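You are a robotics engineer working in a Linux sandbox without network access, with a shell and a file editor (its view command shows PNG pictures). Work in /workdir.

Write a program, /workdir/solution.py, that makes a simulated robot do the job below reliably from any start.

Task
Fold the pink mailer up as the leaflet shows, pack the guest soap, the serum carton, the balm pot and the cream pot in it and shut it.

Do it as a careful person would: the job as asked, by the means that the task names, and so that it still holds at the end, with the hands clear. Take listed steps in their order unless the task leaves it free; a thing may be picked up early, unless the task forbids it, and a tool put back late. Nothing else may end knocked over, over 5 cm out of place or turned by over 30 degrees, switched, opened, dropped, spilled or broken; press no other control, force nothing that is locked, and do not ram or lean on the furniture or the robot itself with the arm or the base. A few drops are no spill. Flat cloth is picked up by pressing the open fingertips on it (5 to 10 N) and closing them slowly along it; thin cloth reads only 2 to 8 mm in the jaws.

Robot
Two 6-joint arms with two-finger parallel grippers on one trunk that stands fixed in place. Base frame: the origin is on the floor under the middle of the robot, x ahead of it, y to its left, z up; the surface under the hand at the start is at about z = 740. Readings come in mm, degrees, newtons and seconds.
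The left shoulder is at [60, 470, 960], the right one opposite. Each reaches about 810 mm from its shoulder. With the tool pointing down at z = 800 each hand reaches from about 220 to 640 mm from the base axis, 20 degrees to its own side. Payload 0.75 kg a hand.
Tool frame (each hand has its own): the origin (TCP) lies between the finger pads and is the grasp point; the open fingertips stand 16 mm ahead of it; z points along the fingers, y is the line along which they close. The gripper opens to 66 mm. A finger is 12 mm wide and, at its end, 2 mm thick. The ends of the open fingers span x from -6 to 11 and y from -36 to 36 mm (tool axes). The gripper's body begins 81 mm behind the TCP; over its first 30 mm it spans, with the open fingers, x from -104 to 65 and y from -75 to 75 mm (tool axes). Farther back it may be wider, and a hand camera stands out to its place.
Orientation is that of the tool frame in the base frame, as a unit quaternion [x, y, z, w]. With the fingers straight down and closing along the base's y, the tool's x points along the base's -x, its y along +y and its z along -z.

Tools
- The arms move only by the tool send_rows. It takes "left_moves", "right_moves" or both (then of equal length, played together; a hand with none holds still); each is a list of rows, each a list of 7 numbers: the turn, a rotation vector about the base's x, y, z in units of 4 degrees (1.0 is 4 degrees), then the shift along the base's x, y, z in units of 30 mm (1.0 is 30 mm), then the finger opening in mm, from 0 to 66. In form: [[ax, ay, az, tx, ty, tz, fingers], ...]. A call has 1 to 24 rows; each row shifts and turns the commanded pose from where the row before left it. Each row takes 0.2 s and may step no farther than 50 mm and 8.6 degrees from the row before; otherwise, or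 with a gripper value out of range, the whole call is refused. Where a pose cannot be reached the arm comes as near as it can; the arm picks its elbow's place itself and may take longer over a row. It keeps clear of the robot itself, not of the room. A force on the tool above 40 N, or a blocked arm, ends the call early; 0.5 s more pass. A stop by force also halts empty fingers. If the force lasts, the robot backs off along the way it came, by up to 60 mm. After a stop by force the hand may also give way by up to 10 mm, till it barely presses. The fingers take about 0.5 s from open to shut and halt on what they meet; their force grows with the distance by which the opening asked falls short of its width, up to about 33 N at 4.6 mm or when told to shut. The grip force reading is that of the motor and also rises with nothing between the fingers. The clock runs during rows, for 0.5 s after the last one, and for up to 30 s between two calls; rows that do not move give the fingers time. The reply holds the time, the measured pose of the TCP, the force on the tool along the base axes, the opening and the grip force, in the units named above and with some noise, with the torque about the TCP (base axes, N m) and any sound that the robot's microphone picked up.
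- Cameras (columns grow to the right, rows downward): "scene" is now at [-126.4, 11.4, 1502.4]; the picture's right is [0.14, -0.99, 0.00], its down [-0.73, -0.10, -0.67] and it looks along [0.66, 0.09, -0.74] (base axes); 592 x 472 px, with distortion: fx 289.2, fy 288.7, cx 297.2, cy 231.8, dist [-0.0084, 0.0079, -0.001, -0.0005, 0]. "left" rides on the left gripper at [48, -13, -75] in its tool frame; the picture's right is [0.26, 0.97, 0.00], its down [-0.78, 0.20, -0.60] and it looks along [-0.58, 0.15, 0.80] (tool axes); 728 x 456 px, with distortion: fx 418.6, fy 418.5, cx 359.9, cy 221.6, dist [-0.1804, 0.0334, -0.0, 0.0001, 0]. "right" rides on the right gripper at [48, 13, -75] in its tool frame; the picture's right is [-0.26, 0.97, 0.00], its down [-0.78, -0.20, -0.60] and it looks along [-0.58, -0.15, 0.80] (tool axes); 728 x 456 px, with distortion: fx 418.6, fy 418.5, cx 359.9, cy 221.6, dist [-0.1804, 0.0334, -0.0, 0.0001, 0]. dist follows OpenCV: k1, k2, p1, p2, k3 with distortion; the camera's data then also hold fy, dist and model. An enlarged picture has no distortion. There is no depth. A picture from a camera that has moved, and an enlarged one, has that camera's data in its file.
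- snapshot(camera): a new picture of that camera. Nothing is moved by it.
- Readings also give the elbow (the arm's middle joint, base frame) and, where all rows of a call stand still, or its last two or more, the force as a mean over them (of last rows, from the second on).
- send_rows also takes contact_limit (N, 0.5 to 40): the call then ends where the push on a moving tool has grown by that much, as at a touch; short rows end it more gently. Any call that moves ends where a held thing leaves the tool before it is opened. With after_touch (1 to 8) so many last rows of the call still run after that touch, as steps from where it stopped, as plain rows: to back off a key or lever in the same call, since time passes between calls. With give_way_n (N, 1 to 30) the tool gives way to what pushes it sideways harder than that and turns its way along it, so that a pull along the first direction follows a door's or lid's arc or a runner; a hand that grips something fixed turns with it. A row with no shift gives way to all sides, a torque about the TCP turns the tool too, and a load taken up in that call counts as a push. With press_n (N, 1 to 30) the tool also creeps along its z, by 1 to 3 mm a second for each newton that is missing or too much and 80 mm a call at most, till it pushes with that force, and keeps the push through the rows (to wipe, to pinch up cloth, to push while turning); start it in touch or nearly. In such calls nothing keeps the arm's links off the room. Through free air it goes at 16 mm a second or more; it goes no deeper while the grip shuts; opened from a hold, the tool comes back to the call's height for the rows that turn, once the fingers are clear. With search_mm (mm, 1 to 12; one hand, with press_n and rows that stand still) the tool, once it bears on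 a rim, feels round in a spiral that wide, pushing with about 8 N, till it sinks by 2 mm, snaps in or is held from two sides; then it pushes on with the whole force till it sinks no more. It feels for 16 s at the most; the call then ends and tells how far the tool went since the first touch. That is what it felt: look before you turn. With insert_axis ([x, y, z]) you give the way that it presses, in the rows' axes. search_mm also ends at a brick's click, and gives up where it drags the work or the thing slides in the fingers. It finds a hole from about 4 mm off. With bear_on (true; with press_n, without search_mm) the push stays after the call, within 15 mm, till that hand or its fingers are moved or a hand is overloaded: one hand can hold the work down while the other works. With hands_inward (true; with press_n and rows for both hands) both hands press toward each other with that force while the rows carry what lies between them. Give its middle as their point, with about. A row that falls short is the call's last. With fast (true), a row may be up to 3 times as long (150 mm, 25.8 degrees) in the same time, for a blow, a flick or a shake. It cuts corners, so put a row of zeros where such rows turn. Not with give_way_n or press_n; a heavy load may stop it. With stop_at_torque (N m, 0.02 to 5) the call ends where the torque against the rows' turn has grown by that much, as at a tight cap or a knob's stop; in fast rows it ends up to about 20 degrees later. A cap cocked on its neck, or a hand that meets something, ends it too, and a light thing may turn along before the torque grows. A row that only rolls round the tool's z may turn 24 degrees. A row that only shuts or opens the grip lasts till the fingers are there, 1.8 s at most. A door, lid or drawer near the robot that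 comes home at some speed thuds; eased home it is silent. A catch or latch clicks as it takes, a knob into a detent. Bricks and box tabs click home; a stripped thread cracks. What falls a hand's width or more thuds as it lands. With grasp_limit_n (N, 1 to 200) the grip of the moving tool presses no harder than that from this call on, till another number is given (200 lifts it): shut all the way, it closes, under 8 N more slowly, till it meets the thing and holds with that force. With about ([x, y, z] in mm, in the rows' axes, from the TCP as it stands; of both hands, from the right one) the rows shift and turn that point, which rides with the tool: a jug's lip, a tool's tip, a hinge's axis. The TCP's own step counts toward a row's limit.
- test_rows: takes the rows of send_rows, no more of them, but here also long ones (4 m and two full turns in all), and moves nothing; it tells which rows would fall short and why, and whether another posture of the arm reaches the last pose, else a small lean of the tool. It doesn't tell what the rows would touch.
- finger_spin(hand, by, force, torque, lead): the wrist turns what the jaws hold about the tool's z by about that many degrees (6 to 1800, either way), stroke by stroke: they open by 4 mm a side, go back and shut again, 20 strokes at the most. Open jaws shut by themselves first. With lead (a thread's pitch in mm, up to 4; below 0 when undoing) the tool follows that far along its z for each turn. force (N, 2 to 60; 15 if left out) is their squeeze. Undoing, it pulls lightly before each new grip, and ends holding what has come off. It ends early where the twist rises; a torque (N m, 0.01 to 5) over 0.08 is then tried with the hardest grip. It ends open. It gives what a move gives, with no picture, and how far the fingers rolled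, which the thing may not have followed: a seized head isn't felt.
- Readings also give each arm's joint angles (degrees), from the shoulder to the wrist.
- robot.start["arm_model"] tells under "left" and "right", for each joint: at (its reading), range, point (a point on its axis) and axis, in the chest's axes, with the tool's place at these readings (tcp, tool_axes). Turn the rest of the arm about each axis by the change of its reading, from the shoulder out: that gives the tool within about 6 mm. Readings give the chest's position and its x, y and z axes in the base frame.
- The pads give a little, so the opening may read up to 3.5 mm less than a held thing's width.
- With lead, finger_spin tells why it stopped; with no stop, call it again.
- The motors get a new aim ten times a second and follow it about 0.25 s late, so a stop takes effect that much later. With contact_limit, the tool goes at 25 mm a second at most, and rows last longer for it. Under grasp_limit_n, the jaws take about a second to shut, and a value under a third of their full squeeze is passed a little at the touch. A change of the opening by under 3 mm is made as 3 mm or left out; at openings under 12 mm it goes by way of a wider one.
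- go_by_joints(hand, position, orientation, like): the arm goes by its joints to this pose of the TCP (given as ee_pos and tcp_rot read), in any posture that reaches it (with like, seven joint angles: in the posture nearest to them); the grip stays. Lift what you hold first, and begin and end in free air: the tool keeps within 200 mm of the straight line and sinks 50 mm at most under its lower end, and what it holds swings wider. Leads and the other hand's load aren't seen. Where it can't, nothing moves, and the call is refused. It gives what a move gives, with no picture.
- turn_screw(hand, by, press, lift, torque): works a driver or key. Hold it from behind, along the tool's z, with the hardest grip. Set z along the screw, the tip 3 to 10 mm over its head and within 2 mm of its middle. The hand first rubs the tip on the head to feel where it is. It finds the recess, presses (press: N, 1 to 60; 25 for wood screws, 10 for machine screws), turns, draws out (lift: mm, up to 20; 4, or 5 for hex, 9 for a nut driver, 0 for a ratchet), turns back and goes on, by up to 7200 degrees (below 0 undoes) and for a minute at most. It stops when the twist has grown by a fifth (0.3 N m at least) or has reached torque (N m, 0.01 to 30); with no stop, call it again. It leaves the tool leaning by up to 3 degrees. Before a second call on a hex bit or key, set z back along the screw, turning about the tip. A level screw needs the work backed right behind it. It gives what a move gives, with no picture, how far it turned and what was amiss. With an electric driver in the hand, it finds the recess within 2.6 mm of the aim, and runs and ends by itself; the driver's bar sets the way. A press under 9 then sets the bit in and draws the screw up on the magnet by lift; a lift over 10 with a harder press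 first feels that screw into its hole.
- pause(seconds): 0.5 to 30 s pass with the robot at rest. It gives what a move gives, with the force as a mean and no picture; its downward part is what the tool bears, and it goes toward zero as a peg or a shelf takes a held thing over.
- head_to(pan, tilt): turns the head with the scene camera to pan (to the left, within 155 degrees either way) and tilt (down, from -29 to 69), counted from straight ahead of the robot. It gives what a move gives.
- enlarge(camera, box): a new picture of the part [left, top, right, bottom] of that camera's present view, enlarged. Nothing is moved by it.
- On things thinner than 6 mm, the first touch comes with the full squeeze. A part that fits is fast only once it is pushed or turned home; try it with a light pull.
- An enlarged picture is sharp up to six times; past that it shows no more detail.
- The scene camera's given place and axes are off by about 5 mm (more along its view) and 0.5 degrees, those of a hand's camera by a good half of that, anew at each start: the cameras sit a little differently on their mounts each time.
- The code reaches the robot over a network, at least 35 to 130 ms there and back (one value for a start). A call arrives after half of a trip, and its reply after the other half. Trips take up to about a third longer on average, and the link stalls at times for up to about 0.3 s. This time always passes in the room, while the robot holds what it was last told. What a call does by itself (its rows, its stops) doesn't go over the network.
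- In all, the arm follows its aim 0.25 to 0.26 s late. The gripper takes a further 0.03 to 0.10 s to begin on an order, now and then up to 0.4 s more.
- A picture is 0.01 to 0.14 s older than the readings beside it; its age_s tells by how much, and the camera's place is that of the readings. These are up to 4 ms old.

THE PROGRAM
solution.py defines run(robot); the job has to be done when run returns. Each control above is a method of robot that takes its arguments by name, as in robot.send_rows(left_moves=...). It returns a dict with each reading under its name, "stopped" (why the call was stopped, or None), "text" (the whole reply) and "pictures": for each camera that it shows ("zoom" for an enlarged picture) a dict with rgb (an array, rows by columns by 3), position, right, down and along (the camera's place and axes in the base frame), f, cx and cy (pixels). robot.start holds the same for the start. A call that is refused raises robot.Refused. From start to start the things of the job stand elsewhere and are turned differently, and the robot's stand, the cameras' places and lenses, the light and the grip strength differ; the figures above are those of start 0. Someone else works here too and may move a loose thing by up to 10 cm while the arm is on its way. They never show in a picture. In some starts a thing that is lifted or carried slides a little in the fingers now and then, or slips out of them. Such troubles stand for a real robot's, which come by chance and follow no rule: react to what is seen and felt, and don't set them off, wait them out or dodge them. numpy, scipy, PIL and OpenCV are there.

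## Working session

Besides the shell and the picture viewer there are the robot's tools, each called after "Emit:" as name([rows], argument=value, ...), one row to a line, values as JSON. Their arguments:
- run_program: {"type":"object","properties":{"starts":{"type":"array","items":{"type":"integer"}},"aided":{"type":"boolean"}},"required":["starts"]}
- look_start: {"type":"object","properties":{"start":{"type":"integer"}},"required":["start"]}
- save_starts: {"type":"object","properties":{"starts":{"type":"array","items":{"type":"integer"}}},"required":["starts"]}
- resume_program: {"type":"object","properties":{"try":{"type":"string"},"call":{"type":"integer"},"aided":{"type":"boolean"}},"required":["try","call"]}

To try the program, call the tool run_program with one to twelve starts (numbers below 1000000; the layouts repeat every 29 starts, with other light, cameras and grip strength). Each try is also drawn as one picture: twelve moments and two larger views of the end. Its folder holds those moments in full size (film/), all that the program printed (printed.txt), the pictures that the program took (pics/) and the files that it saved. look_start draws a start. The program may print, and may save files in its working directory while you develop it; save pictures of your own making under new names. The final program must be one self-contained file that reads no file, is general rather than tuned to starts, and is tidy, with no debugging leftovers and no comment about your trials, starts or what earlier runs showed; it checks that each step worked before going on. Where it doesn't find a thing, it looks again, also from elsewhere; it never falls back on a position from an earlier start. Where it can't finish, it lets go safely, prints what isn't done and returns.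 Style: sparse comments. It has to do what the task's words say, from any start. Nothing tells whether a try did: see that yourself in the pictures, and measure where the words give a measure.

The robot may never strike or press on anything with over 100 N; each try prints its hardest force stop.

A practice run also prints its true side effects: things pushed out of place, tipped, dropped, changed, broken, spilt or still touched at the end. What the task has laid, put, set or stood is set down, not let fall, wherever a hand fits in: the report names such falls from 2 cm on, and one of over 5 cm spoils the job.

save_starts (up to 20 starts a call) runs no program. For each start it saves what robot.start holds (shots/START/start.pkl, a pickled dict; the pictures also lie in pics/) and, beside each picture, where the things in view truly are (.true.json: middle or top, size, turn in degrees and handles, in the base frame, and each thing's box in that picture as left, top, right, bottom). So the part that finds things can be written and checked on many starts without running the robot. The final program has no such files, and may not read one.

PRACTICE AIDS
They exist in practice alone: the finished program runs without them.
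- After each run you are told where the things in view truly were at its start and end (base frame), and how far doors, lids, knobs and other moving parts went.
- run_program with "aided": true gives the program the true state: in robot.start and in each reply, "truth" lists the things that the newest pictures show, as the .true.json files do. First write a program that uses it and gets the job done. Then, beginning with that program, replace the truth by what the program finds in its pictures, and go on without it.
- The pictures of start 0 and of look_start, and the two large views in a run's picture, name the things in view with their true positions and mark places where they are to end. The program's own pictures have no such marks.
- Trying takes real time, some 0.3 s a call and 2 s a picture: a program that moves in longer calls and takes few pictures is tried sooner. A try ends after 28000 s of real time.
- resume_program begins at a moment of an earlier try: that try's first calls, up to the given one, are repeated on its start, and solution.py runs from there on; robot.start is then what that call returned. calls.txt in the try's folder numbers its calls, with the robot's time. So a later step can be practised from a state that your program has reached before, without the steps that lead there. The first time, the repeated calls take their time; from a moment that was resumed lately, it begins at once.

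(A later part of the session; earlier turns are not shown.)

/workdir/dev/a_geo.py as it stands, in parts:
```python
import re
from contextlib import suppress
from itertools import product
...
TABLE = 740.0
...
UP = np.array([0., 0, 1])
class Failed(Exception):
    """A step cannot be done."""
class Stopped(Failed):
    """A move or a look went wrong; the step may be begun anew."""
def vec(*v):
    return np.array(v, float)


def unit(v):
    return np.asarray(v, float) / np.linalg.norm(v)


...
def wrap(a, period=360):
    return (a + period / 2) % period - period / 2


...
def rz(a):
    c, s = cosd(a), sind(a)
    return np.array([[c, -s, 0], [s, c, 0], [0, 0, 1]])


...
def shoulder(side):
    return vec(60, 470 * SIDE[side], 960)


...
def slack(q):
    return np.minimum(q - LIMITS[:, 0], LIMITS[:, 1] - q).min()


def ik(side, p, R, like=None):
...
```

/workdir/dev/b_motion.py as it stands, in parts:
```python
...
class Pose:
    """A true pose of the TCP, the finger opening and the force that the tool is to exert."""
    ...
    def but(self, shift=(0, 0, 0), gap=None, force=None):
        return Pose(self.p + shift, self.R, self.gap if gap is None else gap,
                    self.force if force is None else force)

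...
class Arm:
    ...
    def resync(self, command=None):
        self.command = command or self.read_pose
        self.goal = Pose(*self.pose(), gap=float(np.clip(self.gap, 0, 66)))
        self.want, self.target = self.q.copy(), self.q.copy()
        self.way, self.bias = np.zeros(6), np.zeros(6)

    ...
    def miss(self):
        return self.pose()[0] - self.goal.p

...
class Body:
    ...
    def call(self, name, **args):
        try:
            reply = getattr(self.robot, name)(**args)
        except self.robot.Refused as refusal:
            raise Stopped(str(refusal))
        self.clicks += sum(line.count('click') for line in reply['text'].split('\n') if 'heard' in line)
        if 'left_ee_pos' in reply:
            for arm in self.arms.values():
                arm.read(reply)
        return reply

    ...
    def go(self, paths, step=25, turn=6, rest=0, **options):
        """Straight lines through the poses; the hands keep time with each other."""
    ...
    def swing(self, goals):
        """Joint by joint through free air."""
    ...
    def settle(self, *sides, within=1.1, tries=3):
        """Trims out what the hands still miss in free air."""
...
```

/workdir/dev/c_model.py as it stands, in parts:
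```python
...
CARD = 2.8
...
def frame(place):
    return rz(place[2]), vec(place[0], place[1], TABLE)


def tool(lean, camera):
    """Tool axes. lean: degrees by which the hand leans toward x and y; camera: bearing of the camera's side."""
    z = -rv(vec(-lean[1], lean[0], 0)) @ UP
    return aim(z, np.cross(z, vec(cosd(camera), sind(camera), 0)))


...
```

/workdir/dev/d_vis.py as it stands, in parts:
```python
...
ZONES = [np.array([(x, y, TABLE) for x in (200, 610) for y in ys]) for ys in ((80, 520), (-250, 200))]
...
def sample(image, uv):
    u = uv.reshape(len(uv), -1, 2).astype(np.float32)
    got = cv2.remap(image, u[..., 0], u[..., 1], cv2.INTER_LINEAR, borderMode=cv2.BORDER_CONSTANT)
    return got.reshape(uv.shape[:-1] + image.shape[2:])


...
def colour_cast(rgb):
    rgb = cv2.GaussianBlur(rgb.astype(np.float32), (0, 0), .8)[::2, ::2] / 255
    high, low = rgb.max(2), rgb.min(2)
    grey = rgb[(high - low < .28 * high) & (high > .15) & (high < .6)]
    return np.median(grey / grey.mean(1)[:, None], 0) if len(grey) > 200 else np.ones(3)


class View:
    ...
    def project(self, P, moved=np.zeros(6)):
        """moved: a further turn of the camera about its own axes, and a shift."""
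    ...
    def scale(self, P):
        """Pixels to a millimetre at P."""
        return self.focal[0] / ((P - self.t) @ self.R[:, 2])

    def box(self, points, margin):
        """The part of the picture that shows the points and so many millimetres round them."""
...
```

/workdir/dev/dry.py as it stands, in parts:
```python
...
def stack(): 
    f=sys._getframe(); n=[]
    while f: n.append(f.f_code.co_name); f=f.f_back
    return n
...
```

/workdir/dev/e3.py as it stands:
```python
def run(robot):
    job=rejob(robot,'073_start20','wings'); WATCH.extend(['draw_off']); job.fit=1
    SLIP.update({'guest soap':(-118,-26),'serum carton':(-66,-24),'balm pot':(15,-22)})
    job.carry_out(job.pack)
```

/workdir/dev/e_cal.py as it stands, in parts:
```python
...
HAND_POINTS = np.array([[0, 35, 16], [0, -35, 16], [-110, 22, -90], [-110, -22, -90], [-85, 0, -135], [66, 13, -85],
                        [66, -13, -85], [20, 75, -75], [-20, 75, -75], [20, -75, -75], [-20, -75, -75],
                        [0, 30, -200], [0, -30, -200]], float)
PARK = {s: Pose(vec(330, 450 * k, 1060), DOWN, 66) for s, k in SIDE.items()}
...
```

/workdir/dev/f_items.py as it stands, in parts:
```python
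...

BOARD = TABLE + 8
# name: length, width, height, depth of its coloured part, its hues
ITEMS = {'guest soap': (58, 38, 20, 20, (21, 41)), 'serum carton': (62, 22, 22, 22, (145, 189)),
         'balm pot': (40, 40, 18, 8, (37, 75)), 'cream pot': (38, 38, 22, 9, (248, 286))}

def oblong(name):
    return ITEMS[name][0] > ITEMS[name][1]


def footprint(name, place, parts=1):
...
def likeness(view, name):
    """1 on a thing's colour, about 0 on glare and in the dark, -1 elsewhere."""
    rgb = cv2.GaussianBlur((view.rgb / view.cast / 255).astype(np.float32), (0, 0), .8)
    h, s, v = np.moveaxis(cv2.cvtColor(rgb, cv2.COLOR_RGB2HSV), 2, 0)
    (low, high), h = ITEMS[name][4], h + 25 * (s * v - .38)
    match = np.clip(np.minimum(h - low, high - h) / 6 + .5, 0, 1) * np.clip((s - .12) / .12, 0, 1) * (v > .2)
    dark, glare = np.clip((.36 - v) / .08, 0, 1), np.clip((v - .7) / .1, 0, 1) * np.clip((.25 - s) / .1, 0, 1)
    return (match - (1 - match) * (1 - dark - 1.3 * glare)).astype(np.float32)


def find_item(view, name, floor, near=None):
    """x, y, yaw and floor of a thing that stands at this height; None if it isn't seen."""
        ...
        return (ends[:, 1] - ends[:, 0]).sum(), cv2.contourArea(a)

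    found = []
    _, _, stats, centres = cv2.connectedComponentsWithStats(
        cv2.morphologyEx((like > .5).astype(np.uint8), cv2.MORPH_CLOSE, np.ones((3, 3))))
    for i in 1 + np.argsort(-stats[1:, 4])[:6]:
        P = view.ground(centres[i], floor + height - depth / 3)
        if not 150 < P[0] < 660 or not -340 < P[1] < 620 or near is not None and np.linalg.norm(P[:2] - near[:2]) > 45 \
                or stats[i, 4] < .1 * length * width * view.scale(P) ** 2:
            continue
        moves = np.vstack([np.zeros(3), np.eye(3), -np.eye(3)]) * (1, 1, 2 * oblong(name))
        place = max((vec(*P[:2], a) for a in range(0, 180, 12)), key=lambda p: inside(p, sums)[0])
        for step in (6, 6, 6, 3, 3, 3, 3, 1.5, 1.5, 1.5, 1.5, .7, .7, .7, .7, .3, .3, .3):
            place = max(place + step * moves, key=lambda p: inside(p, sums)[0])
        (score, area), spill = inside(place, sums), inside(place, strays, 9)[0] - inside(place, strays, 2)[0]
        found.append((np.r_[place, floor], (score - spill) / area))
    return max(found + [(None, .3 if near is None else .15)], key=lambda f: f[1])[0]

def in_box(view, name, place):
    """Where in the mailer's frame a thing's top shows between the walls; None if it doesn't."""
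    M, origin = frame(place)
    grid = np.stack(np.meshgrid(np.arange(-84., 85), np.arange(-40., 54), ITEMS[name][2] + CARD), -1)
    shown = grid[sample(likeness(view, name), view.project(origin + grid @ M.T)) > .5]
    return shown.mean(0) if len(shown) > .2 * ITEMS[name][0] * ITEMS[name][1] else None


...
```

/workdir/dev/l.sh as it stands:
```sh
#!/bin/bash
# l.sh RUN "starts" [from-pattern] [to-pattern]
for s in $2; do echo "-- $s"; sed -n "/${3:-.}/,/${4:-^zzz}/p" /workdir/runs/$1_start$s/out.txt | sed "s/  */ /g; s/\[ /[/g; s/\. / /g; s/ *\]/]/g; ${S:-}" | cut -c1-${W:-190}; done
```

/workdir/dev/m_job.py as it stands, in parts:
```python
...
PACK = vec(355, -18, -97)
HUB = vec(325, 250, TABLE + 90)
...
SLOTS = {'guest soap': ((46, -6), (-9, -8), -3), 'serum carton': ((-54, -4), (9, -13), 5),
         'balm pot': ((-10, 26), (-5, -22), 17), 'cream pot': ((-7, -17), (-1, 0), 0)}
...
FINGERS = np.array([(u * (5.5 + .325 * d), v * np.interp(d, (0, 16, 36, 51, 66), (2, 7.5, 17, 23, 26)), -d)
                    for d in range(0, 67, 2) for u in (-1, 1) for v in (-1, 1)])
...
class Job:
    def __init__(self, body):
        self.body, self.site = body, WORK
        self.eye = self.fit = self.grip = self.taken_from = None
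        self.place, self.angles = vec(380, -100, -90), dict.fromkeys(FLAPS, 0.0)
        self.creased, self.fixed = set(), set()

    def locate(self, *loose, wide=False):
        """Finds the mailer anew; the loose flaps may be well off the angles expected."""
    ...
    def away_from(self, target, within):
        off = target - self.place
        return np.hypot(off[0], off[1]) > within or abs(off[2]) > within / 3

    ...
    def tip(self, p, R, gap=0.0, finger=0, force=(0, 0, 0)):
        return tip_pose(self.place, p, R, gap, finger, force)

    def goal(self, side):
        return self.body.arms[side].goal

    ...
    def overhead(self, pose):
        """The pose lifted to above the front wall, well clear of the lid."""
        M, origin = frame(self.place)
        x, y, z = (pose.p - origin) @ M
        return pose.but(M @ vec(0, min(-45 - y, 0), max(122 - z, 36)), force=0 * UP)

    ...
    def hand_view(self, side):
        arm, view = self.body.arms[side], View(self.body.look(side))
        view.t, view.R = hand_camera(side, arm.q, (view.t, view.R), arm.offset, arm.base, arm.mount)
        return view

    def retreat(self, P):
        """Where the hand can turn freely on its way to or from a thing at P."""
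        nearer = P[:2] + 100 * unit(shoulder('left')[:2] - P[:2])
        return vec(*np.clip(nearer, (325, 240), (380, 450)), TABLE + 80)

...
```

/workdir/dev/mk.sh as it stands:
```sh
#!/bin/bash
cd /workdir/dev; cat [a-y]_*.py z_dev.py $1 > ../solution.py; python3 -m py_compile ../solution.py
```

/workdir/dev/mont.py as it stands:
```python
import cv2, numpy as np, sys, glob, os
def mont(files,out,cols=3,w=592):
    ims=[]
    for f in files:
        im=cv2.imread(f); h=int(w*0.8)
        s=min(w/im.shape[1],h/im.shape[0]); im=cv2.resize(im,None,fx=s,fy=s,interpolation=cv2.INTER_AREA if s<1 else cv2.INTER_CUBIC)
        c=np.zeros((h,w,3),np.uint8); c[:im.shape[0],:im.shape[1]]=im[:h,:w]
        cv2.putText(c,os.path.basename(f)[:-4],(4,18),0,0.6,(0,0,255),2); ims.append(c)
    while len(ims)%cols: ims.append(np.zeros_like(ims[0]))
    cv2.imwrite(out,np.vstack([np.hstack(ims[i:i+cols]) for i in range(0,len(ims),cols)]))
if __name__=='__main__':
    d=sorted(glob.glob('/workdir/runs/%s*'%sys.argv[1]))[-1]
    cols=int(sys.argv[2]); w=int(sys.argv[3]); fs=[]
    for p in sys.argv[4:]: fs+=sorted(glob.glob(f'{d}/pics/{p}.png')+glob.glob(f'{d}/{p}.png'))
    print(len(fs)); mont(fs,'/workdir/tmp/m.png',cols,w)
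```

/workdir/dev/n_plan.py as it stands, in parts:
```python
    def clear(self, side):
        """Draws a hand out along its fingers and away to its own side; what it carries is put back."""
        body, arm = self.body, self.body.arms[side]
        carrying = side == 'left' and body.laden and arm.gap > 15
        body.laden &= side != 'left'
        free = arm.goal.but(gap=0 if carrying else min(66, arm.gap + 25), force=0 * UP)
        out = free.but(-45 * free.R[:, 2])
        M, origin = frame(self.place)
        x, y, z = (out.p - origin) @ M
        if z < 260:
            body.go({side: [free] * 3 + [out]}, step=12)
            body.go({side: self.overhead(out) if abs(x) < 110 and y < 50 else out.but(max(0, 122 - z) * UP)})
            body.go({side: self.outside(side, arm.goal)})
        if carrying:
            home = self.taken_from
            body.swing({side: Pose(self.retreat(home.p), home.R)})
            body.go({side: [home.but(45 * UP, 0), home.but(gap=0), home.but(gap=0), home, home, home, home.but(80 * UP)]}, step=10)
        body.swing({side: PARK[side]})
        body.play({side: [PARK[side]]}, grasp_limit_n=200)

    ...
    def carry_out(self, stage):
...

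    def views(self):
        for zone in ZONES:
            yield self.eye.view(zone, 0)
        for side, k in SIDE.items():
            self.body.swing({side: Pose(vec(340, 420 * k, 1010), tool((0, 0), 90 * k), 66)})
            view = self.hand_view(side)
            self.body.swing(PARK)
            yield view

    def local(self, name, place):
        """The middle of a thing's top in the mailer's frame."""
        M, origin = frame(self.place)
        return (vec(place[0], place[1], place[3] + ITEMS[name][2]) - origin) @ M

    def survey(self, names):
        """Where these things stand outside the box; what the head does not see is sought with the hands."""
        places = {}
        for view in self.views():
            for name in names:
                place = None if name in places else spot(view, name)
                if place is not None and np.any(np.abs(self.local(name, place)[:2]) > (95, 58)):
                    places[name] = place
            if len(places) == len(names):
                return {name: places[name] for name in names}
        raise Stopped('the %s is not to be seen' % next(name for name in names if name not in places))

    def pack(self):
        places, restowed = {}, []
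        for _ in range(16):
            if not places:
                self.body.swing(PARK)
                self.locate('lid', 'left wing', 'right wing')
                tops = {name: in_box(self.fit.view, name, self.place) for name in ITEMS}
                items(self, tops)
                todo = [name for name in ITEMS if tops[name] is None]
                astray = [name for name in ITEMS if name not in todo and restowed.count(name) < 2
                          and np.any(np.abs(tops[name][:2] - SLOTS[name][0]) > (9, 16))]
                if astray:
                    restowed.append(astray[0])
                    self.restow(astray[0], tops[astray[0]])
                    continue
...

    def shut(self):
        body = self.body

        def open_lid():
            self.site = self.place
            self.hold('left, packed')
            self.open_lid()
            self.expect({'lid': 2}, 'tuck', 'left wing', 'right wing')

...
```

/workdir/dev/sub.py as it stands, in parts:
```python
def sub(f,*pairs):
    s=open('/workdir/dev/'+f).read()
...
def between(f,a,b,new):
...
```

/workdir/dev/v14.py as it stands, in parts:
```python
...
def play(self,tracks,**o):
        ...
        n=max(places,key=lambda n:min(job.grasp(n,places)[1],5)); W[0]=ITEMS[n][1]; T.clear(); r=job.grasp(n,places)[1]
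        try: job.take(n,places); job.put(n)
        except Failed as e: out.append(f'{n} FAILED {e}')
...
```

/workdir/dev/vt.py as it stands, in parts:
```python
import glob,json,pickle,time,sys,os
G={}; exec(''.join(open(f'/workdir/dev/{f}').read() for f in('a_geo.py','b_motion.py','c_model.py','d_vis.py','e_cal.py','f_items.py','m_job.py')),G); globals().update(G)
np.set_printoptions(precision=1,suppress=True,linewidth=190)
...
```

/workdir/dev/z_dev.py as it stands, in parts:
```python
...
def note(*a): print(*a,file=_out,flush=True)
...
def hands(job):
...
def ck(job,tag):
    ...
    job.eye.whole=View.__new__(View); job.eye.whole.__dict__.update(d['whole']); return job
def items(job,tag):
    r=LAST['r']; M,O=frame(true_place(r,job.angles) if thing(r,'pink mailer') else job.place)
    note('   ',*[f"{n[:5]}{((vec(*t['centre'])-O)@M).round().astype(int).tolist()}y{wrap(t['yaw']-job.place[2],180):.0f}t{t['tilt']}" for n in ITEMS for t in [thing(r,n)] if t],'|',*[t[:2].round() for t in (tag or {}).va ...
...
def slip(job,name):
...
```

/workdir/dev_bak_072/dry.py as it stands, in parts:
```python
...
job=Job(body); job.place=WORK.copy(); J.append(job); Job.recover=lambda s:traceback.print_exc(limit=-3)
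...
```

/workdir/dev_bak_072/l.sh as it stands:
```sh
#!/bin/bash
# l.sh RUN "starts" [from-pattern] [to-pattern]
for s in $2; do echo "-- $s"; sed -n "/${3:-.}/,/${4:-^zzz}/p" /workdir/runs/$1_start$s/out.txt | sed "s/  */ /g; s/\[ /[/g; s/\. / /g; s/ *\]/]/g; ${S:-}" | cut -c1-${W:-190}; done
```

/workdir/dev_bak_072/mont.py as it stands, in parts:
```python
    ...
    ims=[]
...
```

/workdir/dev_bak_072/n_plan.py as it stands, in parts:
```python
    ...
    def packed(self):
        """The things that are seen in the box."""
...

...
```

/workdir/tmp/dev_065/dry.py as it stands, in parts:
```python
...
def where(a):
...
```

View /workdir/tmp/m.png

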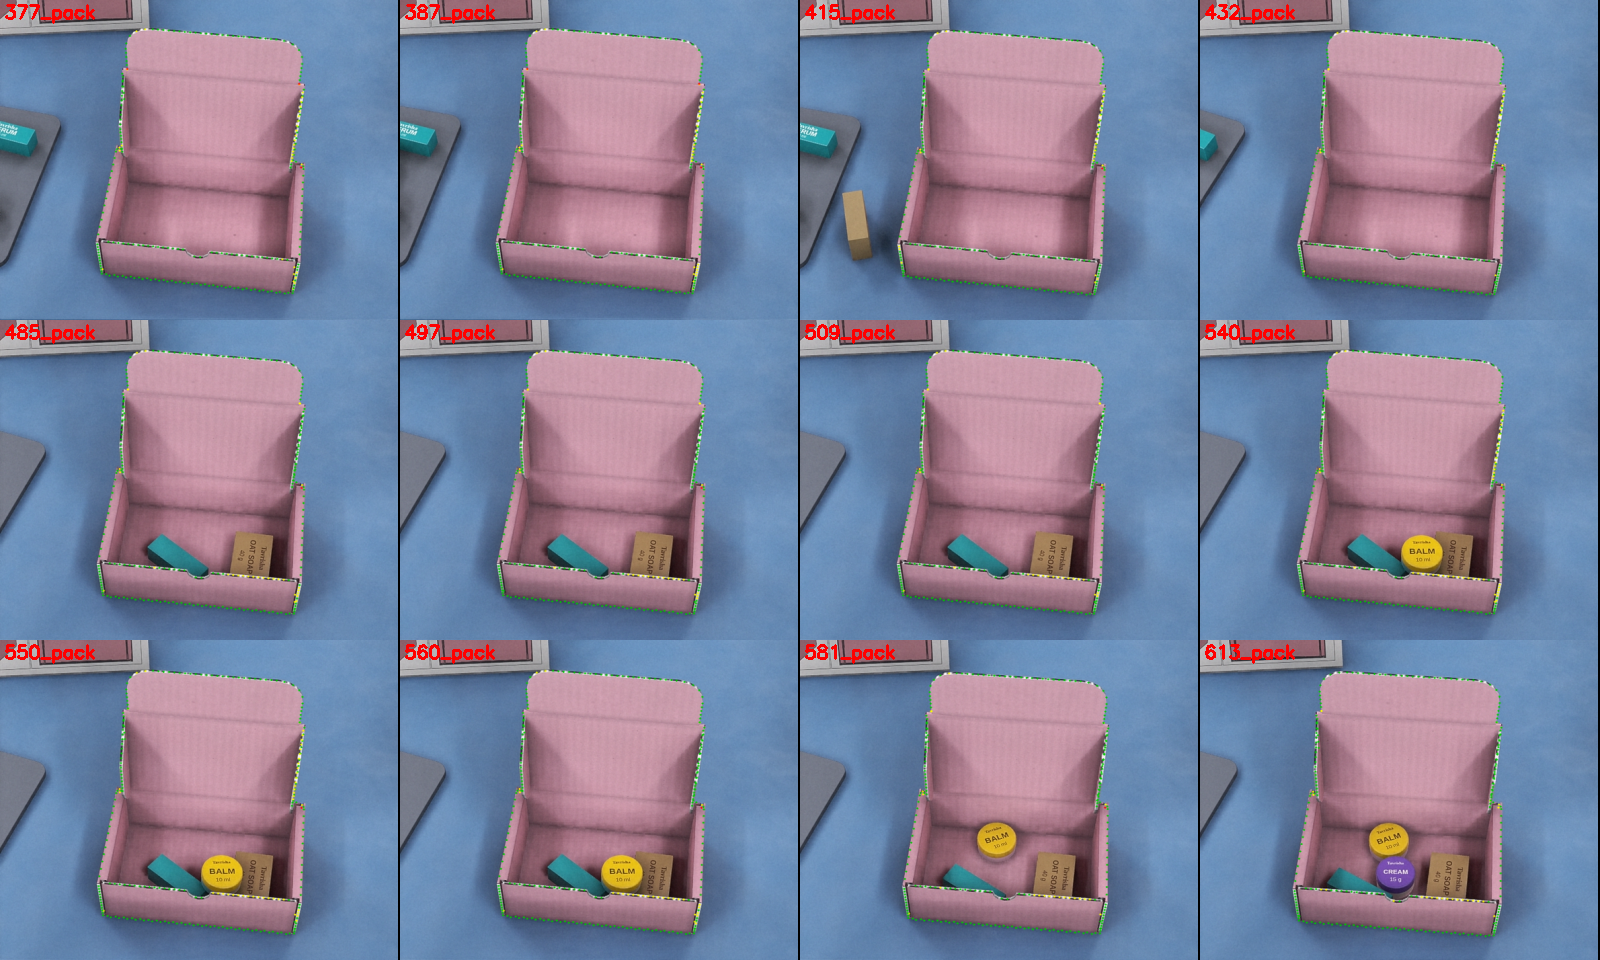

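```bash
cd /workdir/dev; python3 - <<'E'
from sub import *
between('m_job.py',"    def retreat(self",None,'''    def local(self, P):
        M, origin = frame(self.place)
        return (P - origin) @ M

    def clearance(self, points, inside):
        """How far points of a hand that works inside or outside the open box keep from it."""
        x, y, z = self.local(points).T
        if inside:
            return np.min([np.maximum(z - 61, np.minimum(86 - np.abs(x), 55 + y)), 55 - y,
                           np.max([77 - np.abs(x), 8 - y, z - 162], 0)])
        return np.max([np.abs(x) - 96, np.abs(y) - 58, z - np.where(y < 0, 61, 220)], 0).min()

    def way_in(self, pose):
        """To beside the box, over its left end before the wing, and to above the pose."""
        M, origin = frame(self.place)
        way = [HUB, origin + M @ vec(-190, -30, 97), origin + M @ vec(-55, -24, 97), pose.p - 62 * pose.R[:, 2]]
        return [Pose(p, pose.R, pose.gap) for p in way]

    def way_to(self, pose):
        """From where the hand can turn freely to above a pose outside the box."""
        nearer = pose.p[:2] + 100 * unit((shoulder('left') - pose.p)[:2])
        return [Pose([*np.clip(nearer, (325, 240), (380, 450)), TABLE + 80], pose.R, pose.gap), pose.but(45 * UP)]

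    def grasp(self, name, places):
        """The way to a thing that leaves arm and fingers the most room, ending in the grasp, and that room."""
        width, place, (M, origin) = ITEMS[name][1], places[name], frame(self.place)
        P, inside = vec(place[0], place[1], place[3] + 12), place[3] == FLOOR
        stowed = {n: np.r_[(origin + M[:, :2] @ SLOTS[n][0])[:2], self.place[2] + 90] for n in self.stowed}
        others = np.vstack([footprint(n, p, 4) for n, p in {**places, **stowed}.items() if n != name] + [(0, 0)]) - P[:2]
        options = []
        for skew, cant, nod in product((-9, 0, 9, 171, 180, 189) if oblong(name) else range(0, 360, 15),
                                       (0, -12, 12, -24, 24)[:3 + 2 * inside], (0, -14, 14)[:1 + 2 * inside]):
            turn = place[2] + 90 + skew
            across, along = np.abs(others @ rz(turn)[:2, :2]).T
            free = across[along < 14].min(initial=99) - width / 2 - 7.5
            R = rz(turn) @ tool((cant, SLOTS[name][1][1] + nod), 90)
            pose = Pose(P - 10 * R[:, 2], R, min(66, width + np.clip(free, 7, 10 if inside else 26)))
            way = (self.way_in if inside else self.way_to)(pose) + [pose]
            Q = [ik('left', p.p, R) for p in way]
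            if any(q is None for q in Q) or np.ptp(Q, axis=0).max() > 110:
                continue
            B = pose.p + np.vstack([HAND_POINTS[2:], FINGERS + np.sign(FINGERS) * (0, pose.gap / 2, 0) + 16.5 * UP]) @ R.T
            plate = np.maximum(B[:, 0] - 170, B[:, 2] - 850).min()
            column = np.linalg.norm((B - shoulder('left'))[:, :2], axis=1).min() - 95
            joints = min(min(slack(q - self.body.arms['left'].offset), q[4] - 8) for q in Q)
            room = min(5 * joints, plate, column, 3 * free, 3 * self.clearance(B, inside), 30)
            options.append((way, room - .1 * (B[:, 0].max() - P[0]) * (P[0] > 330)
                            - .4 * abs(wrap(skew, 180)) * oblong(name) - .6 * abs(cant) - .4 * abs(nod)))
        return max(options, key=lambda option: option[1], default=(None, -999))

    def take(self, name, places):
        """Picks a thing up. If a look from just above shows it elsewhere, notes that in places instead."""
        body, arm, place, way = self.body, self.body.arms['left'], places[name], self.grasp(name, places)[0]
        if way is None:
            raise Failed('the %s is out of reach' % name)
        grasp = way.pop()
        body.swing({'left': way[0]})
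        body.go({'left': way[1:]}, rest=1)
        body.settle('left')
        view = self.hand_view('left')
        seen = find_item(view, name, place[3], place)
        self.noted(view, name, place, seen)
        if seen is None:
            places.clear()
        else:
            places[name], shift, turn = seen, (seen - place)[:3] * (1, 1, 0), wrap(seen[2] - place[2], 180) * oblong(name)
            if max(np.linalg.norm(shift), abs(turn)) < 12 and not self.seize(name, Pose(grasp.p + shift, rz(turn) @ grasp.R, grasp.gap)):
                places.clear()
        way = [p.but(gap=arm.goal.gap) for p in way]
        body.go({'left': way.pop()}, step=12)
        body.go({'left': way[::-1]})
        return body.laden

    def seize(self, name, grasp):
        body, arm = self.body, self.body.arms['left']
        body.go({'left': grasp.but(24 * UP)}, rest=1)
        body.settle('left')
        body.go({'left': grasp}, step=8, rest=1)
        body.play({'left': [grasp.but(gap=0)]}, grasp_limit_n=8)
        note('   gap', arm.gap, arm.miss())
        body.laden, self.taken_from = 14 < arm.gap < ITEMS[name][1] + 4, grasp
        if not body.laden:
            body.play({'left': [grasp] * 3}, grasp_limit_n=200)
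        return body.laden

    def put(self, name):
        body, arm = self.body, self.body.arms['left']
        slot, lean, turn = SLOTS[name]
        R = rz(turn) @ tool(lean, 90)
        P = vec(*slot, CARD + 12) + 6.5 * R[:, 2]
        hub, beside = self.way_in(self.tip(P, R))[:2]
        body.swing({'left': hub})
        body.go({'left': beside})
        self.locate()
        slip(self, name)
        down = self.tip(P, R)
        body.go({'left': self.way_in(down)[2:] + [down.but(-32 * down.R[:, 2])]}, rest=1)
        body.settle('left')
        body.go({'left': down.but(-10 * down.R[:, 2])}, step=6)
        if arm.gap < 14:
            raise Stopped('the %s has slipped out' % name)
        body.laden = False
        body.go({'left': down.but(force=-2 * UP)}, step=5, rest=1)
        self.watch('down')
        down = down.but(gap=arm.gap + 6)
        body.play({'left': [down] * 2}, grasp_limit_n=200)
        self.stowed.add(name)
        body.go({'left': self.way_in(down)[::-1]}, step=18)

    def push_aside(self):
        """Pushes the box away from a thing that has fallen beside its left end."""
        before, after = (self.tip((x, -8, 50), tool((-40, 0), 180), 60) for x in (-112, -52))
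        self.body.swing({'left': Pose(HUB, before.R, 60)})
        self.body.go({'left': before}, rest=1)
        self.body.go({'left': after}, step=7, rest=1)
        self.watch('pushed')
        self.body.go({'left': [before, Pose(HUB, before.R, 60)]})
        self.place = self.place + 44 * unit(after.p - before.p)
        self.locate()
''')
sub('m_job.py',"self.creased, self.fixed = set(), set()","self.creased, self.fixed, self.stowed = set(), set(), set()",
"""        M, origin = frame(self.place)
        x, y, z = (pose.p - origin) @ M
        return pose.but(M @ vec(0, min""","""        _, y, z = self.local(pose.p)
        return pose.but(rz(self.place[2]) @ vec(0, min""")
sub('n_plan.py',"""        M, origin = frame(self.place)
        x, y, z = (out.p - origin) @ M
""","        x, y, z = self.local(out.p)\n","arm.gap > 15","arm.gap > 14")
between('f_items.py',"def in_box",None,'''def in_box(view, name, box):
    """Whether enough of a thing's colour shows between the walls of the box."""
    M, origin = frame(box)
    grid = np.stack(np.meshgrid(np.arange(-84., 85), np.arange(-40., 54), ITEMS[name][2] + CARD), -1)
    return np.sum(sample(likeness(view, name), view.project(origin + grid @ M.T)) > .5) > .2 * ITEMS[name][0] * ITEMS[name][1]


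def spot(view, name, box):
    """Where a thing stands: on the board, on the mat or in the box; None if it isn't seen."""
    place, (M, origin) = find_item(view, name, BOARD), frame(box)
    if place is None:
        return None
    if np.all(np.abs((place[:2] - origin[:2]) @ M[:2, :2]) < (92, 58)):
        return find_item(view, name, FLOOR, place)
    ring = place[:2] + 1.5 * (footprint(name, place, 6) - place[:2])
    if np.mean(sample(view.tone, view.project(np.c_[ring, np.full(len(ring), BOARD)])) < -.55) > .5:
        return find_item(view, name, TABLE, place)
    return place
''')
sub('f_items.py',"BOARD = TABLE + 8","BOARD, FLOOR = TABLE + 8, TABLE + CARD")
between('n_plan.py',"    def views(self","    def shut",'''    def views(self):
        for zone in ZONES:
            yield self.eye.view(zone, 0)
        for side, pose in (('left', Pose((340, 420, 1010), tool((0, 0), 90), 66)),
                           ('left', self.tip((-10, -45, 175), tool((-12, -8), 90), 66)),
                           ('right', Pose((340, -340, 1010), tool((0, 0), -90), 66))):
            self.body.swing({side: Pose([*PARK[side].p[:2], pose.p[2]], pose.R, 66)})
            self.body.go({side: pose}, rest=1)
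            view = self.hand_view(side)
            self.body.go({side: Pose(PARK[side].p, pose.R, 66)})
            yield view

    def survey(self, names):
        """Where these things stand; what the head does not see is sought with the hands."""
        places = dict.fromkeys(names)
        for view in self.views():
            places = {name: spot(view, name, self.place) if place is None else place for name, place in places.items()}
            if all(place is not None for place in places.values()):
                break
        return {name: place for name, place in places.items() if place is not None}

    def pack(self):
        """A thing that has fallen into the box is taken up again and set in its place, if the fingers can get it."""
        places, tried = {}, []
        while True:
            if not places:
                self.body.swing(PARK)
                self.locate('lid', 'left wing', 'right wing')
                items(self)
                self.stowed = {name for name in ITEMS if (name in self.stowed or tried.count(name) > 3)
                               and in_box(self.fit.view, name, self.place)}
                todo = [name for name in ITEMS if name not in self.stowed]
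                if not todo:
                    return ck(self, 'packed')
                if all(tried.count(name) > 4 for name in todo):
                    raise Failed('not in the box: ' + ', '.join(todo))
                places = self.survey([name for name in todo if tried.count(name) <= 4])
                self.surveyed(places)
                tried += [name for name in todo if name not in places]
                continue
            room = {name: min(self.grasp(name, places)[1], 3) for name in places}
            name = max(places, key=lambda n: (places[n][3] != BOARD, room[n]))
            tried.append(name)
            if room[name] < 0 and places[name][3] == TABLE and not self.away_from(PACK, 25) \\
                    and -175 < self.local(np.r_[places[name][:2], TABLE])[0] < -90:
                self.push_aside()
            elif tried.count(name) > 5:
                places.clear()
            elif self.take(name, places):
                self.put(name)
                del places[name]

''')
sub('z_dev.py',"def items(job,tag):","def items(job,tag=None):")
sub('e3.py',"['draw_off']","['push_aside']","job.carry_out(job.pack)","job.carry_out(job.pack); job.carry_out(job.shut)","(-118,-26)","(-121,-26)")
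sub('v14.py',"job.take(n,places); job.put(n)","assert job.take(n,places); job.put(n)","out=[]\n","out=[]; job.stowed=set()\n")
E
export OMP_NUM_THREADS=1; time timeout 500 python3 v14.py | grep -E "=|FAIL|^0|-"| cut -c1-260; ./mk.sh e3.py
```

```text
0 se30 | ba30 | cr24 | gu4
28 gu25 | se26 | ba27 | cr24 lslack=6
real	0m31.838s
user	0m31.655s
sys	0m0.116s
```

Emit:
resume_program(try="073_start20", call=375, aided=true)

```text
start 20: the program crashed; ended at 1021 s after 181 calls; force stops 0; side effects: gift serum was dropped, not set down; gift balm was dropped, not set down; serum carton was let fall 8 cm into its place; balm pot was let fall 7 cm into its place; picture: runs/078_start20/film.png
truly, at the start (base frame, mm): pink mailer middle [411.0, -124.0, 741.0], turned -116.0 degrees; guest soap middle [392.0, 300.0, 758.0], turned -98.0 degrees; pink mailer inside top [414.0, -126.0, 743.0], turned -116.0 degrees; serum carton middle [469.0, 194.0, 759.0], turned -107.0 degrees; balm pot middle [374.0, 209.0, 757.0], turned -92.0 degrees; cream pot middle [486.0, 283.0, 759.0], turned -114.0 degrees; pink mailer front wall middle [334.0, -88.0, 741.0], turned to 0.0 degrees (shut 90.0, open 0.0); pink mailer left front ear middle [384.0, 15.0, 741.0], turned to -0.0 degrees (shut 90.0, open 0.0); sample board middle [429.0, 246.0, 744.0], turned -102.0 degrees; pink mailer left outer wall middle [464.0, -14.0, 741.0], turned to -0.0 degrees (shut 90.0, open 0.0); pink mailer left wall top middle [478.0, 15.0, 741.0], turned to 0.0 degrees (shut 90.0, open 0.0); pink mailer right front ear middle [285.0, -192.0, 741.0], turned to -0.0 degrees (shut 90.0, open 0.0); pink mailer left inner wall middle [491.0, 44.0, 741.0], turned to 0.0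 degrees (shut 90.0, open 0.0); pink mailer back wall middle [488.0, -161.0, 741.0], turned to -0.0 degrees (shut 90.0, open 0.0); pink mailer right outer wall middle [358.0, -235.0, 741.0], turned to -0.0 degrees (shut 90.0, open 0.0); pink mailer left back ear middle [536.0, -57.0, 741.0], turned to 0.0 degrees (shut 90.0, open 0.0)
truly, at the end (base frame, mm): pink mailer middle [358.0, -63.0, 741.0], turned -96.0 degrees; guest soap middle [344.0, -104.0, 753.0], turned 172.0 degrees; pink mailer inside top [362.0, -63.0, 743.0], turned -96.0 degrees; serum carton middle [342.0, -3.0, 754.0], turned 175.0 degrees; balm pot middle [348.0, -74.0, 764.0], turned -46.0 degrees; pink mailer left wall top middle [367.0, 27.0, 800.0], turned to 87.4 degrees (shut 90.0, open 0.0); pink mailer left lid wing middle [402.0, 14.0, 856.0], turned to 94.3 degrees (shut 90.0, open 0.0); pink mailer left outer wall middle [367.0, 30.0, 771.0], turned to 89.5 degrees (shut 90.0, open 0.0); pink mailer left inner wall middle [366.0, 23.0, 771.0], turned to 91.8 degrees (shut 90.0, open 0.0); sample board middle [429.0, 246.0, 744.0], turned -102.0 degrees; pink mailer lid middle [415.0, -69.0, 854.0], turned to -0.5 degrees (shut 90.0, open 0.0); pink mailer front wall middle [301.0, -57.0, 770.0], turned to 90.0 degrees (shut 90.0, open 0.0); pink mailer tuck flap middle [416.0, -69.0, 935.0], turned to 1.0 degrees (shut 90.0, open 0.0); pink mailer back wall middle [414.0, -69.0, 771.0], turned to 89.5 degrees (shut 90.0, open 0.0); pink mailer right lid wing middle [386.0, -146.0, 856.0], turned to 94.3 degrees (shut 90.0, open 0.0); pink mailer right wall top middle [348.0, -152.0, 800.0], turned to 88.3 degrees (shut 90.0, open 0.0)
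truly, parts that move: pink mailer front wall turns from 90 (shut) to 0 (open) degrees: 0 at the start, 0 to 90 on the way, 90 at the end; pink mailer left front ear turns from 90 (shut) to 0 (open) degrees: -0 at the start, -0 to 89.5 on the way, 89.5 at the end; pink mailer left outer wall turns from 90 (shut) to 0 (open) degrees: -0 at the start, -0 to 89.5 on the way, 89.5 at the end; pink mailer left wall top turns from 90 (shut) to 0 (open) degrees: 0 at the start, 0 to 87.5 on the way, 87.4 at the end; pink mailer right front ear turns from 90 (shut) to 0 (open) degrees: -0 at the start, -0 to 89.5 on the way, 89.5 at the end; pink mailer left inner wall turns from 90 (shut) to 0 (open) degrees: 0 at the start, 0 to 91.8 on the way, 91.8 at the end; pink mailer back wall turns from 90 (shut) to 0 (open) degrees: -0 at the start, -0 to 89.5 on the way, 89.5 at the end; pink mailer right outer wall turns from 90 (shut) to 0 (open) degrees: -0 at the start, -0 to 89.5 on the way, 89.5 at the end
Traceback (most recent call last):
  File "solution.py", line 1599, in carry_out
    return stage()
  File "solution.py", line 1787, in pack
    elif self.take(name, places):
         ~~~~~~~~~^^^^^^^^^^^^^^
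  File "solution.py", line 1514, in take
    body.go({'left': way.pop()}, step=12)
    ~~~~~~~^^^^^^^^^^^^^^^^^^^^^^^^^^^^^^
  File "solution.py", line 299, in go
    self.play({s: t + t[-1:] * rest for s, t in tracks.items()}, **options)
    ~~~~~~~~~^^^^^^^^^^^^^^^^^^^^^^^^^^^^^^^^^^^^^^^^^^^^^^^^^^^^^^^^^^^^^^
  File "solution.py", line 278, in play
    raise Stopped(trouble)
<run_path>.Stopped: stopped in row 4 (left hand): the held thing left the tool; the commanded pose is now the measured one

During handling of the above exception, another exception occurred:

Traceback (most recent call last):
  File "solution.py", line 1920, in run
    job.carry_out(job.pack); job.carry_out(job.shut)
    ~~~~~~~~~~~~~^^^^^^^^^^
  File "solution.py", line 1604, in carry_out
    self.release()
    ~~~~~~~~~~~~^^
  File "solution.py", line 1589, in release
    self.clear(side)
    ~~~~~~~~~~^^^^^^
  File "solution.py", line 1578, in clear
    body.swing({side: Pose(self.retreat(home.p), home.R)})
                           ^^^^^^^^^^^^
AttributeError: 'Job' object has no attribute 'retreat'
```

```bash
cd /workdir/dev; S='/carry_out/d; / put \[/d; /pack/s/lid=.*//' ./l.sh 078 20 "STOPPED"; python3 mont.py 078_start20 4 400 'v/*pack' 
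```

```text
-- 20
STOPPED test slip
415 pack [356 -20 -97] e[0.2 -2.8 -0.9] 195-1 
 guest[-119, -28, 10]y89t0 serum[-222, 89, 19]y-10t0 balm [-227, -7, 17]y5t0 cream[-313, 96, 19]y-17t0 |
416 survey guest[343, 103, 0, 740]e[2 -0.6 8]r-61 serum[472, 190, 73, 748]e[3.1 -4.3 -0.4]r22 balm [377, 206, 36, 748]e[3.4 -3.2 -0]r27 cream[490, 278, 24, 748]e[4.1 -5.4 -0]r24
 420 push_aside pushed l:m[0 1 0]F[-1 -2 1]g60
422 push_aside [353 -65 -97] e[-0.2 -3 -0.6] 235-2 
426 hover guest soap [1.8 -0.2 171] e[3.9 -0.8 -1]
 gap 39.5 [-0.1 2.2 0.5]
 put down l:m[-2 0 0]F[-2 -3 5]g39
445 hover serum carton [3.7 -0.4 -1.2] e[6.8 -4.8 -1.6]
 gap 21.3 [-0.5 0.2 -1.7]
STOPPED test slip
472 pack [354 -65 -97] e[-0.4 -2.6 -0.9] 222-4 
 guest[47, -6, 13]y89t0 serum[-58, -21, 14]y-89t0 balm [-271, -11, 17]y5t0 cream[-358, 92, 19]y-17t0 |
473 survey serum[408, 524, 107, 748]e[68.4 526.2 -67.4]r23 balm [377, 206, 36, 748]e[3.5 -3.2 -0]r27 cream[490, 278, 24, 748]e[4.1 -5.4 -0]r24
476 hover serum carton [-11.5 51.4 60.8] e[56.9 577.6 -6.6]
482 hover serum carton [-28.7 6 -37.2] e[28.2 583.7 -43.8]
487 hover serum carton [-54.1 23 -46.2] e[-25.9 606.7 -90]
492 hover serum carton [6.7 -4.1 -25.2] e[-19.3 602.6 64.8]
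498 hover serum carton [-1.2 3.3 -2.2] e[-20.4 605.9 62.6]
 gap 0.3 [-1.5 -1.2 -1.9]
509 pack [354 -65 -97] e[-0.3 -2.6 -0.8] 223-4 
 guest[47, -6, 13]y89t0 serum[-58, -21, 14]y-89t0 balm [-271, -11, 17]y5t0 cream[-358, 91, 19]y-17t0 |
510 survey balm [377, 206, 36, 748]e[3.4 -3.2 -0]r27 cream[490, 278, 24, 748]e[4.1 -5.4 -0]r24
515 hover balm pot [3.8 1.5 -24] e[7.2 -1.7 -0]
 gap 38.8 [1 1.3 -1.1]
STOPPED test slip
542 pack [354 -65 -97] e[-1.3 -2.3 -0.4] 220-4 
 guest[48, -7, 13]y89t0 serum[-58, -23, 14]y-89t0 balm [14, -12, 23]y39t41 cream[-359, 87, 19]y-17t0 |
544 survey balm [349, -76, 12, 743]e[7.1 -1.2 0]r-40 cream[490, 278, 24, 748]e[4.1 -5.4 -0]r24
549 hover balm pot [-5.8 1.4 0] e[1.3 0.1 0]
 gap 35.1 [4.7 -8.1 15.2]
553 >> stopped in row 4 (left hand): the held thing left the tool; the commanded pose is now the measured one
STOPPED stopped in row 4 (left hand): the held thing left the tool; the commanded pose is now the measured one
6
```

```bash
cd /workdir/dev; python3 mont.py 078_start20 3 520 'v/[45][4-9][2689]_[hp]*'; python3 - <<'E'
from vt import *
import collections
for kind in ('scene','left'):
  H=[]
  for f in sorted(glob.glob(f'/workdir/shots/*/pics/000_{kind}.png'))+sorted(glob.glob(f'/workdir/runs/07[23]_*/v/*hover_serum*.png'))*(kind=='left'):
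    rgb=cv2.imread(f)[:,:,::-1]; h,s,v=np.moveaxis(cv2.cvtColor((rgb/colour_cast(rgb)/255).astype(np.float32),cv2.COLOR_RGB2HSV),2,0)
    m=(h>100)&(h<162)&(s>.6)&(v>.3); m2=(h>162)&(h<195)&(s>.4)&(v>.3)
    H.append((int(np.percentile(h[m],90)) if m.sum()>3000 else 0,int(np.median(h[m2])) if m2.sum()>2000 else 0))
  print(kind,[h for h in H if any(h)])
E
```

```text
8
scene [(146, 0), (149, 0), (146, 0), (145, 0), (146, 0), (147, 0), (145, 0), (147, 0), (146, 0), (146, 0), (146, 0), (147, 0), (146, 0), (146, 0), (146, 0), (146, 0), (146, 0), (147, 0), (146, 0), (146, 0), (147, 0), (146, 0), (145, 0), (146, 0), (146, 0), (146, 0), (147, 0), (146, 0), (146, 0)]
left [(148, 0), (147, 176), (146, 176), (146, 0), (148, 0), (151, 0), (146, 0), (148, 176), (149, 176), (146, 176), (146, 0), (147, 0), (147, 0), (147, 178), (148, 0), (148, 178), (147, 176), (147, 0), (146, 176), (148, 177), (147, 176), (147, 0), (146, 178), (147, 0), (146, 0), (147, 175), (147, 0), (147, 0), (147, 178), (0, 175), (0, 176), (0, 175), (0, 175), (0, 175), (146, 175), (0, 175), (146, 176), (0, 176), (0, 176), (0, 176), (0, 174)]
```

View /workdir/tmp/m.png

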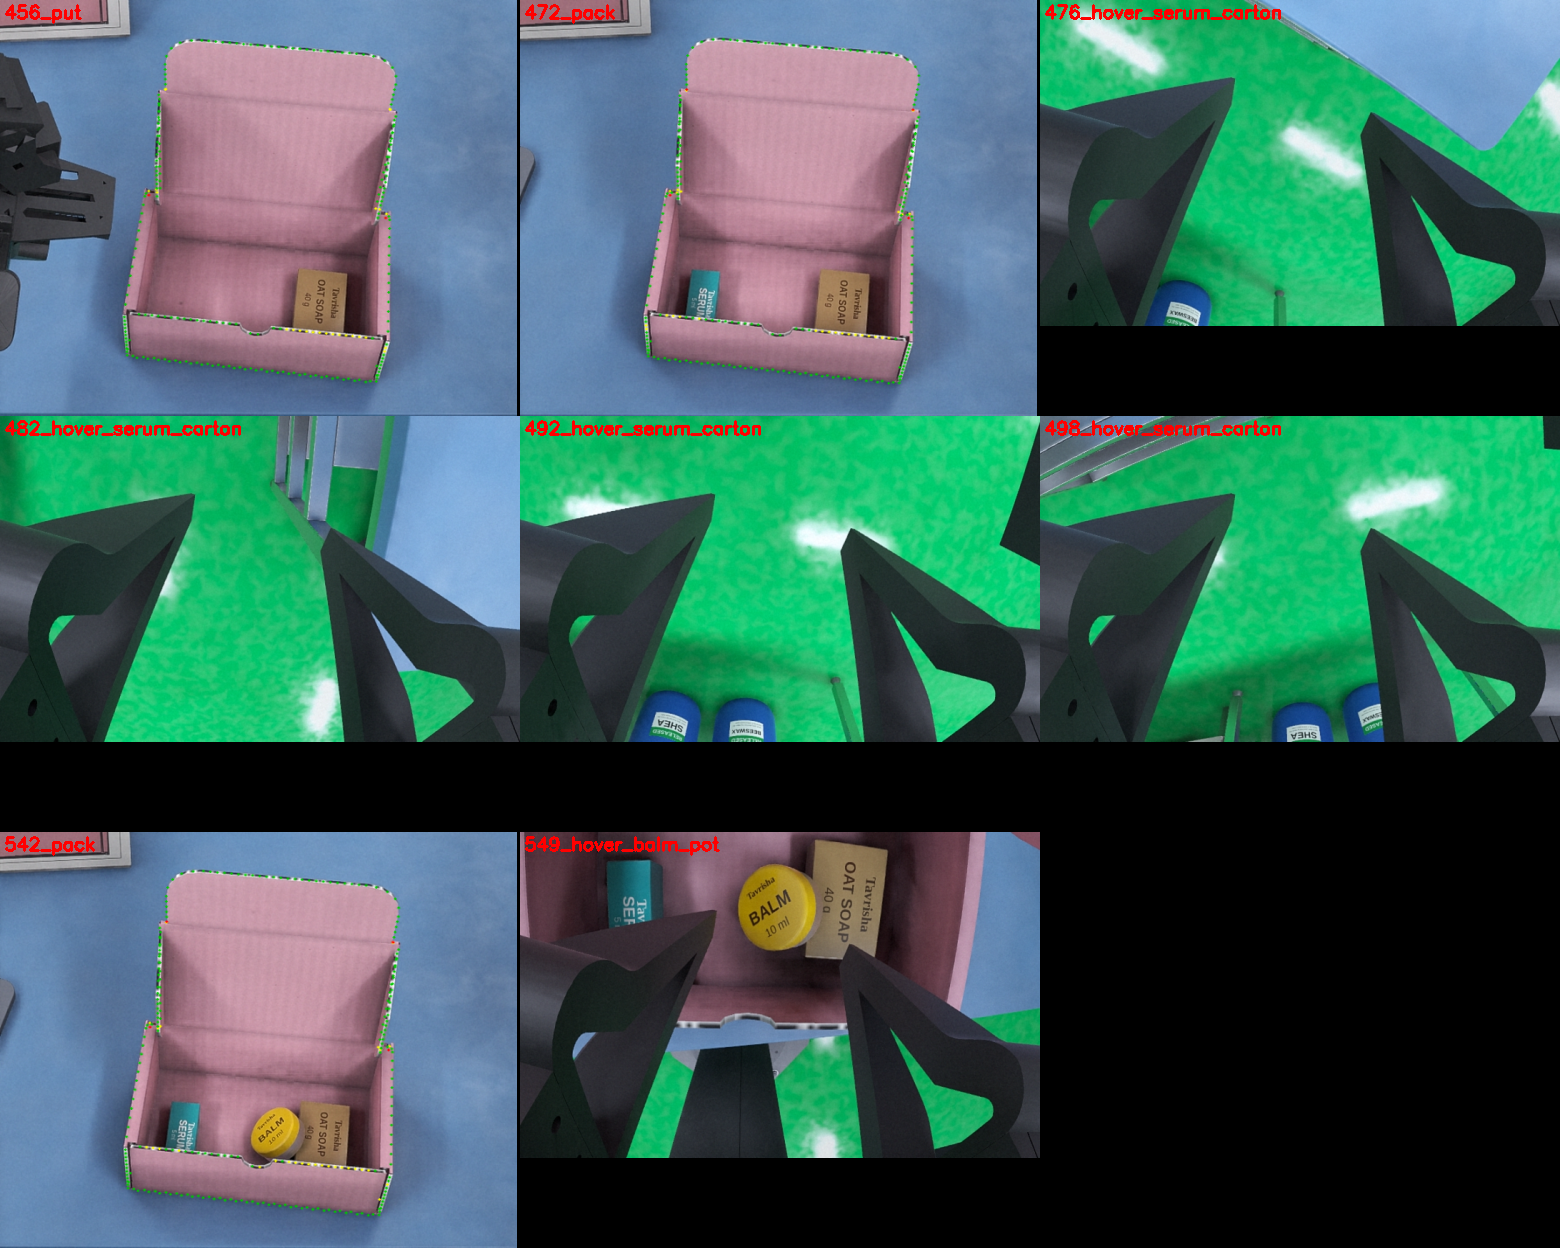

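```bash
cd /workdir/dev; python3 - <<'E'
from sub import *
sub('f_items.py',"(145, 189)","(156, 191)","h + 25 * (s * v - .38)","h + 25 * (s * v - .38) * (h < 100)","(248, 286)","(252, 289)",
"or stats[i, 4] < .1 * length * width * view.scale(P) ** 2:","or not .1 < stats[i, 4] / (length * width * view.scale(P) ** 2) < 4:")
sub('b_motion.py',"""                    for arm in self.arms.values():
                        arm.resync()
""","""                    self.laden &= 'held thing' not in trouble
                    for arm in self.arms.values():
                        arm.resync()
""")
between('m_job.py',"        if seen is None:\n            places.clear()","    def put(self",'''        if seen is None:
            places.clear()
        else:
            places[name], shift, turn = seen, (seen - place)[:3] * (1, 1, 0), wrap(seen[2] - place[2], 180) * oblong(name)
            self.way_back = way + [Pose(grasp.p + shift, rz(turn) @ grasp.R, grasp.gap)]
            if max(np.linalg.norm(shift), abs(turn)) < 12 and not self.seize(name, self.way_back[-1]):
                places.clear()
        way = [p.but(gap=arm.goal.gap) for p in way]
        body.go({'left': way.pop()}, step=12)
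        body.go({'left': way[::-1]})
        return body.laden

    def seize(self, name, grasp):
        body, arm = self.body, self.body.arms['left']
        body.go({'left': grasp.but(24 * UP)}, rest=1)
        body.settle('left')
        body.go({'left': grasp}, step=8, rest=1)
        body.play({'left': [grasp.but(gap=0)]}, grasp_limit_n=8)
        note('   gap', arm.gap, arm.miss())
        body.laden = 14 < arm.gap < ITEMS[name][1] + 4
        if not body.laden:
            body.play({'left': [grasp] * 3}, grasp_limit_n=200)
        return body.laden

''')
sub('m_job.py',"self.taken_from","self.way_back")
sub('z_dev.py',"taken_from","way_back")
sub('m_job.py',"self.creased, self.fixed, self.stowed = set(), set(), set()","self.creased, self.fixed, self.stowed, self.tries = set(), set(), set(), Counter()")
sub('a_geo.py',"from contextlib","from collections import Counter\nfrom contextlib")
between('n_plan.py',"            home = self.taken_from","        body.swing({side: PARK",'''            *way, home = self.way_back
            body.swing({side: way[0].but(gap=0)})
            body.go({side: [p.but(gap=0) for p in way + [home] * 2] + [home] * 5 + way[::-1]}, step=10)
''')
between('n_plan.py',"    def views(self","        for side, pose",'''    def views(self):
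        yield self.eye.view(ZONES[0], 0)
        yield self.fit.view
        yield self.eye.view(ZONES[1], 0)
''')
between('n_plan.py',"    def pack(self","    def shut",'''    def unpacked(self):
        """What is still to be packed. A thing that has fallen in is taken up again, if the fingers can get it."""
        self.body.swing(PARK)
        self.locate('lid', 'left wing', 'right wing')
        items(self)
        self.stowed = {name for name in ITEMS if (name in self.stowed or self.tries[name] > 3)
                       and in_box(self.fit.view, name, self.place)}
        return [name for name in ITEMS if name not in self.stowed]

    def pack(self):
        while todo := self.unpacked():
            hopeful = [name for name in todo if self.tries[name] < 6]
            if not hopeful:
                raise Failed('not in the box: ' + ', '.join(todo))
            places = self.survey(hopeful)
            self.surveyed(places)
            self.tries.update(2 * [name for name in hopeful if name not in places])
            while places and all(self.tries[name] < 6 for name in places):
                room = {name: min(self.grasp(name, places)[1], 3) for name in places}
                name = max(places, key=lambda n: (places[n][3] != BOARD, room[n]))
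                x = self.local(np.r_[places[name][:2], TABLE])[0]
                self.tries[name] += 1
                if room[name] < 0 and -175 < x < -92 and not self.away_from(PACK, 25):
                    self.push_aside()
                elif self.take(name, places):
                    self.put(name)
                    del places[name]
        ck(self, 'packed')

''')
E
python3 --version; export OMP_NUM_THREADS=1; timeout 500 python3 v14.py | grep -E "=|FAIL|^0|-"| cut -c1-260; sed -i 's/(15,-22)/(-8,-22)/' e3.py; ./mk.sh e3.py
```

```text
Python 3.13.15
0 se30 | ba30 | cr24 | gu4
28 gu25 | se26 | ba27 | cr24 lslack=6
```

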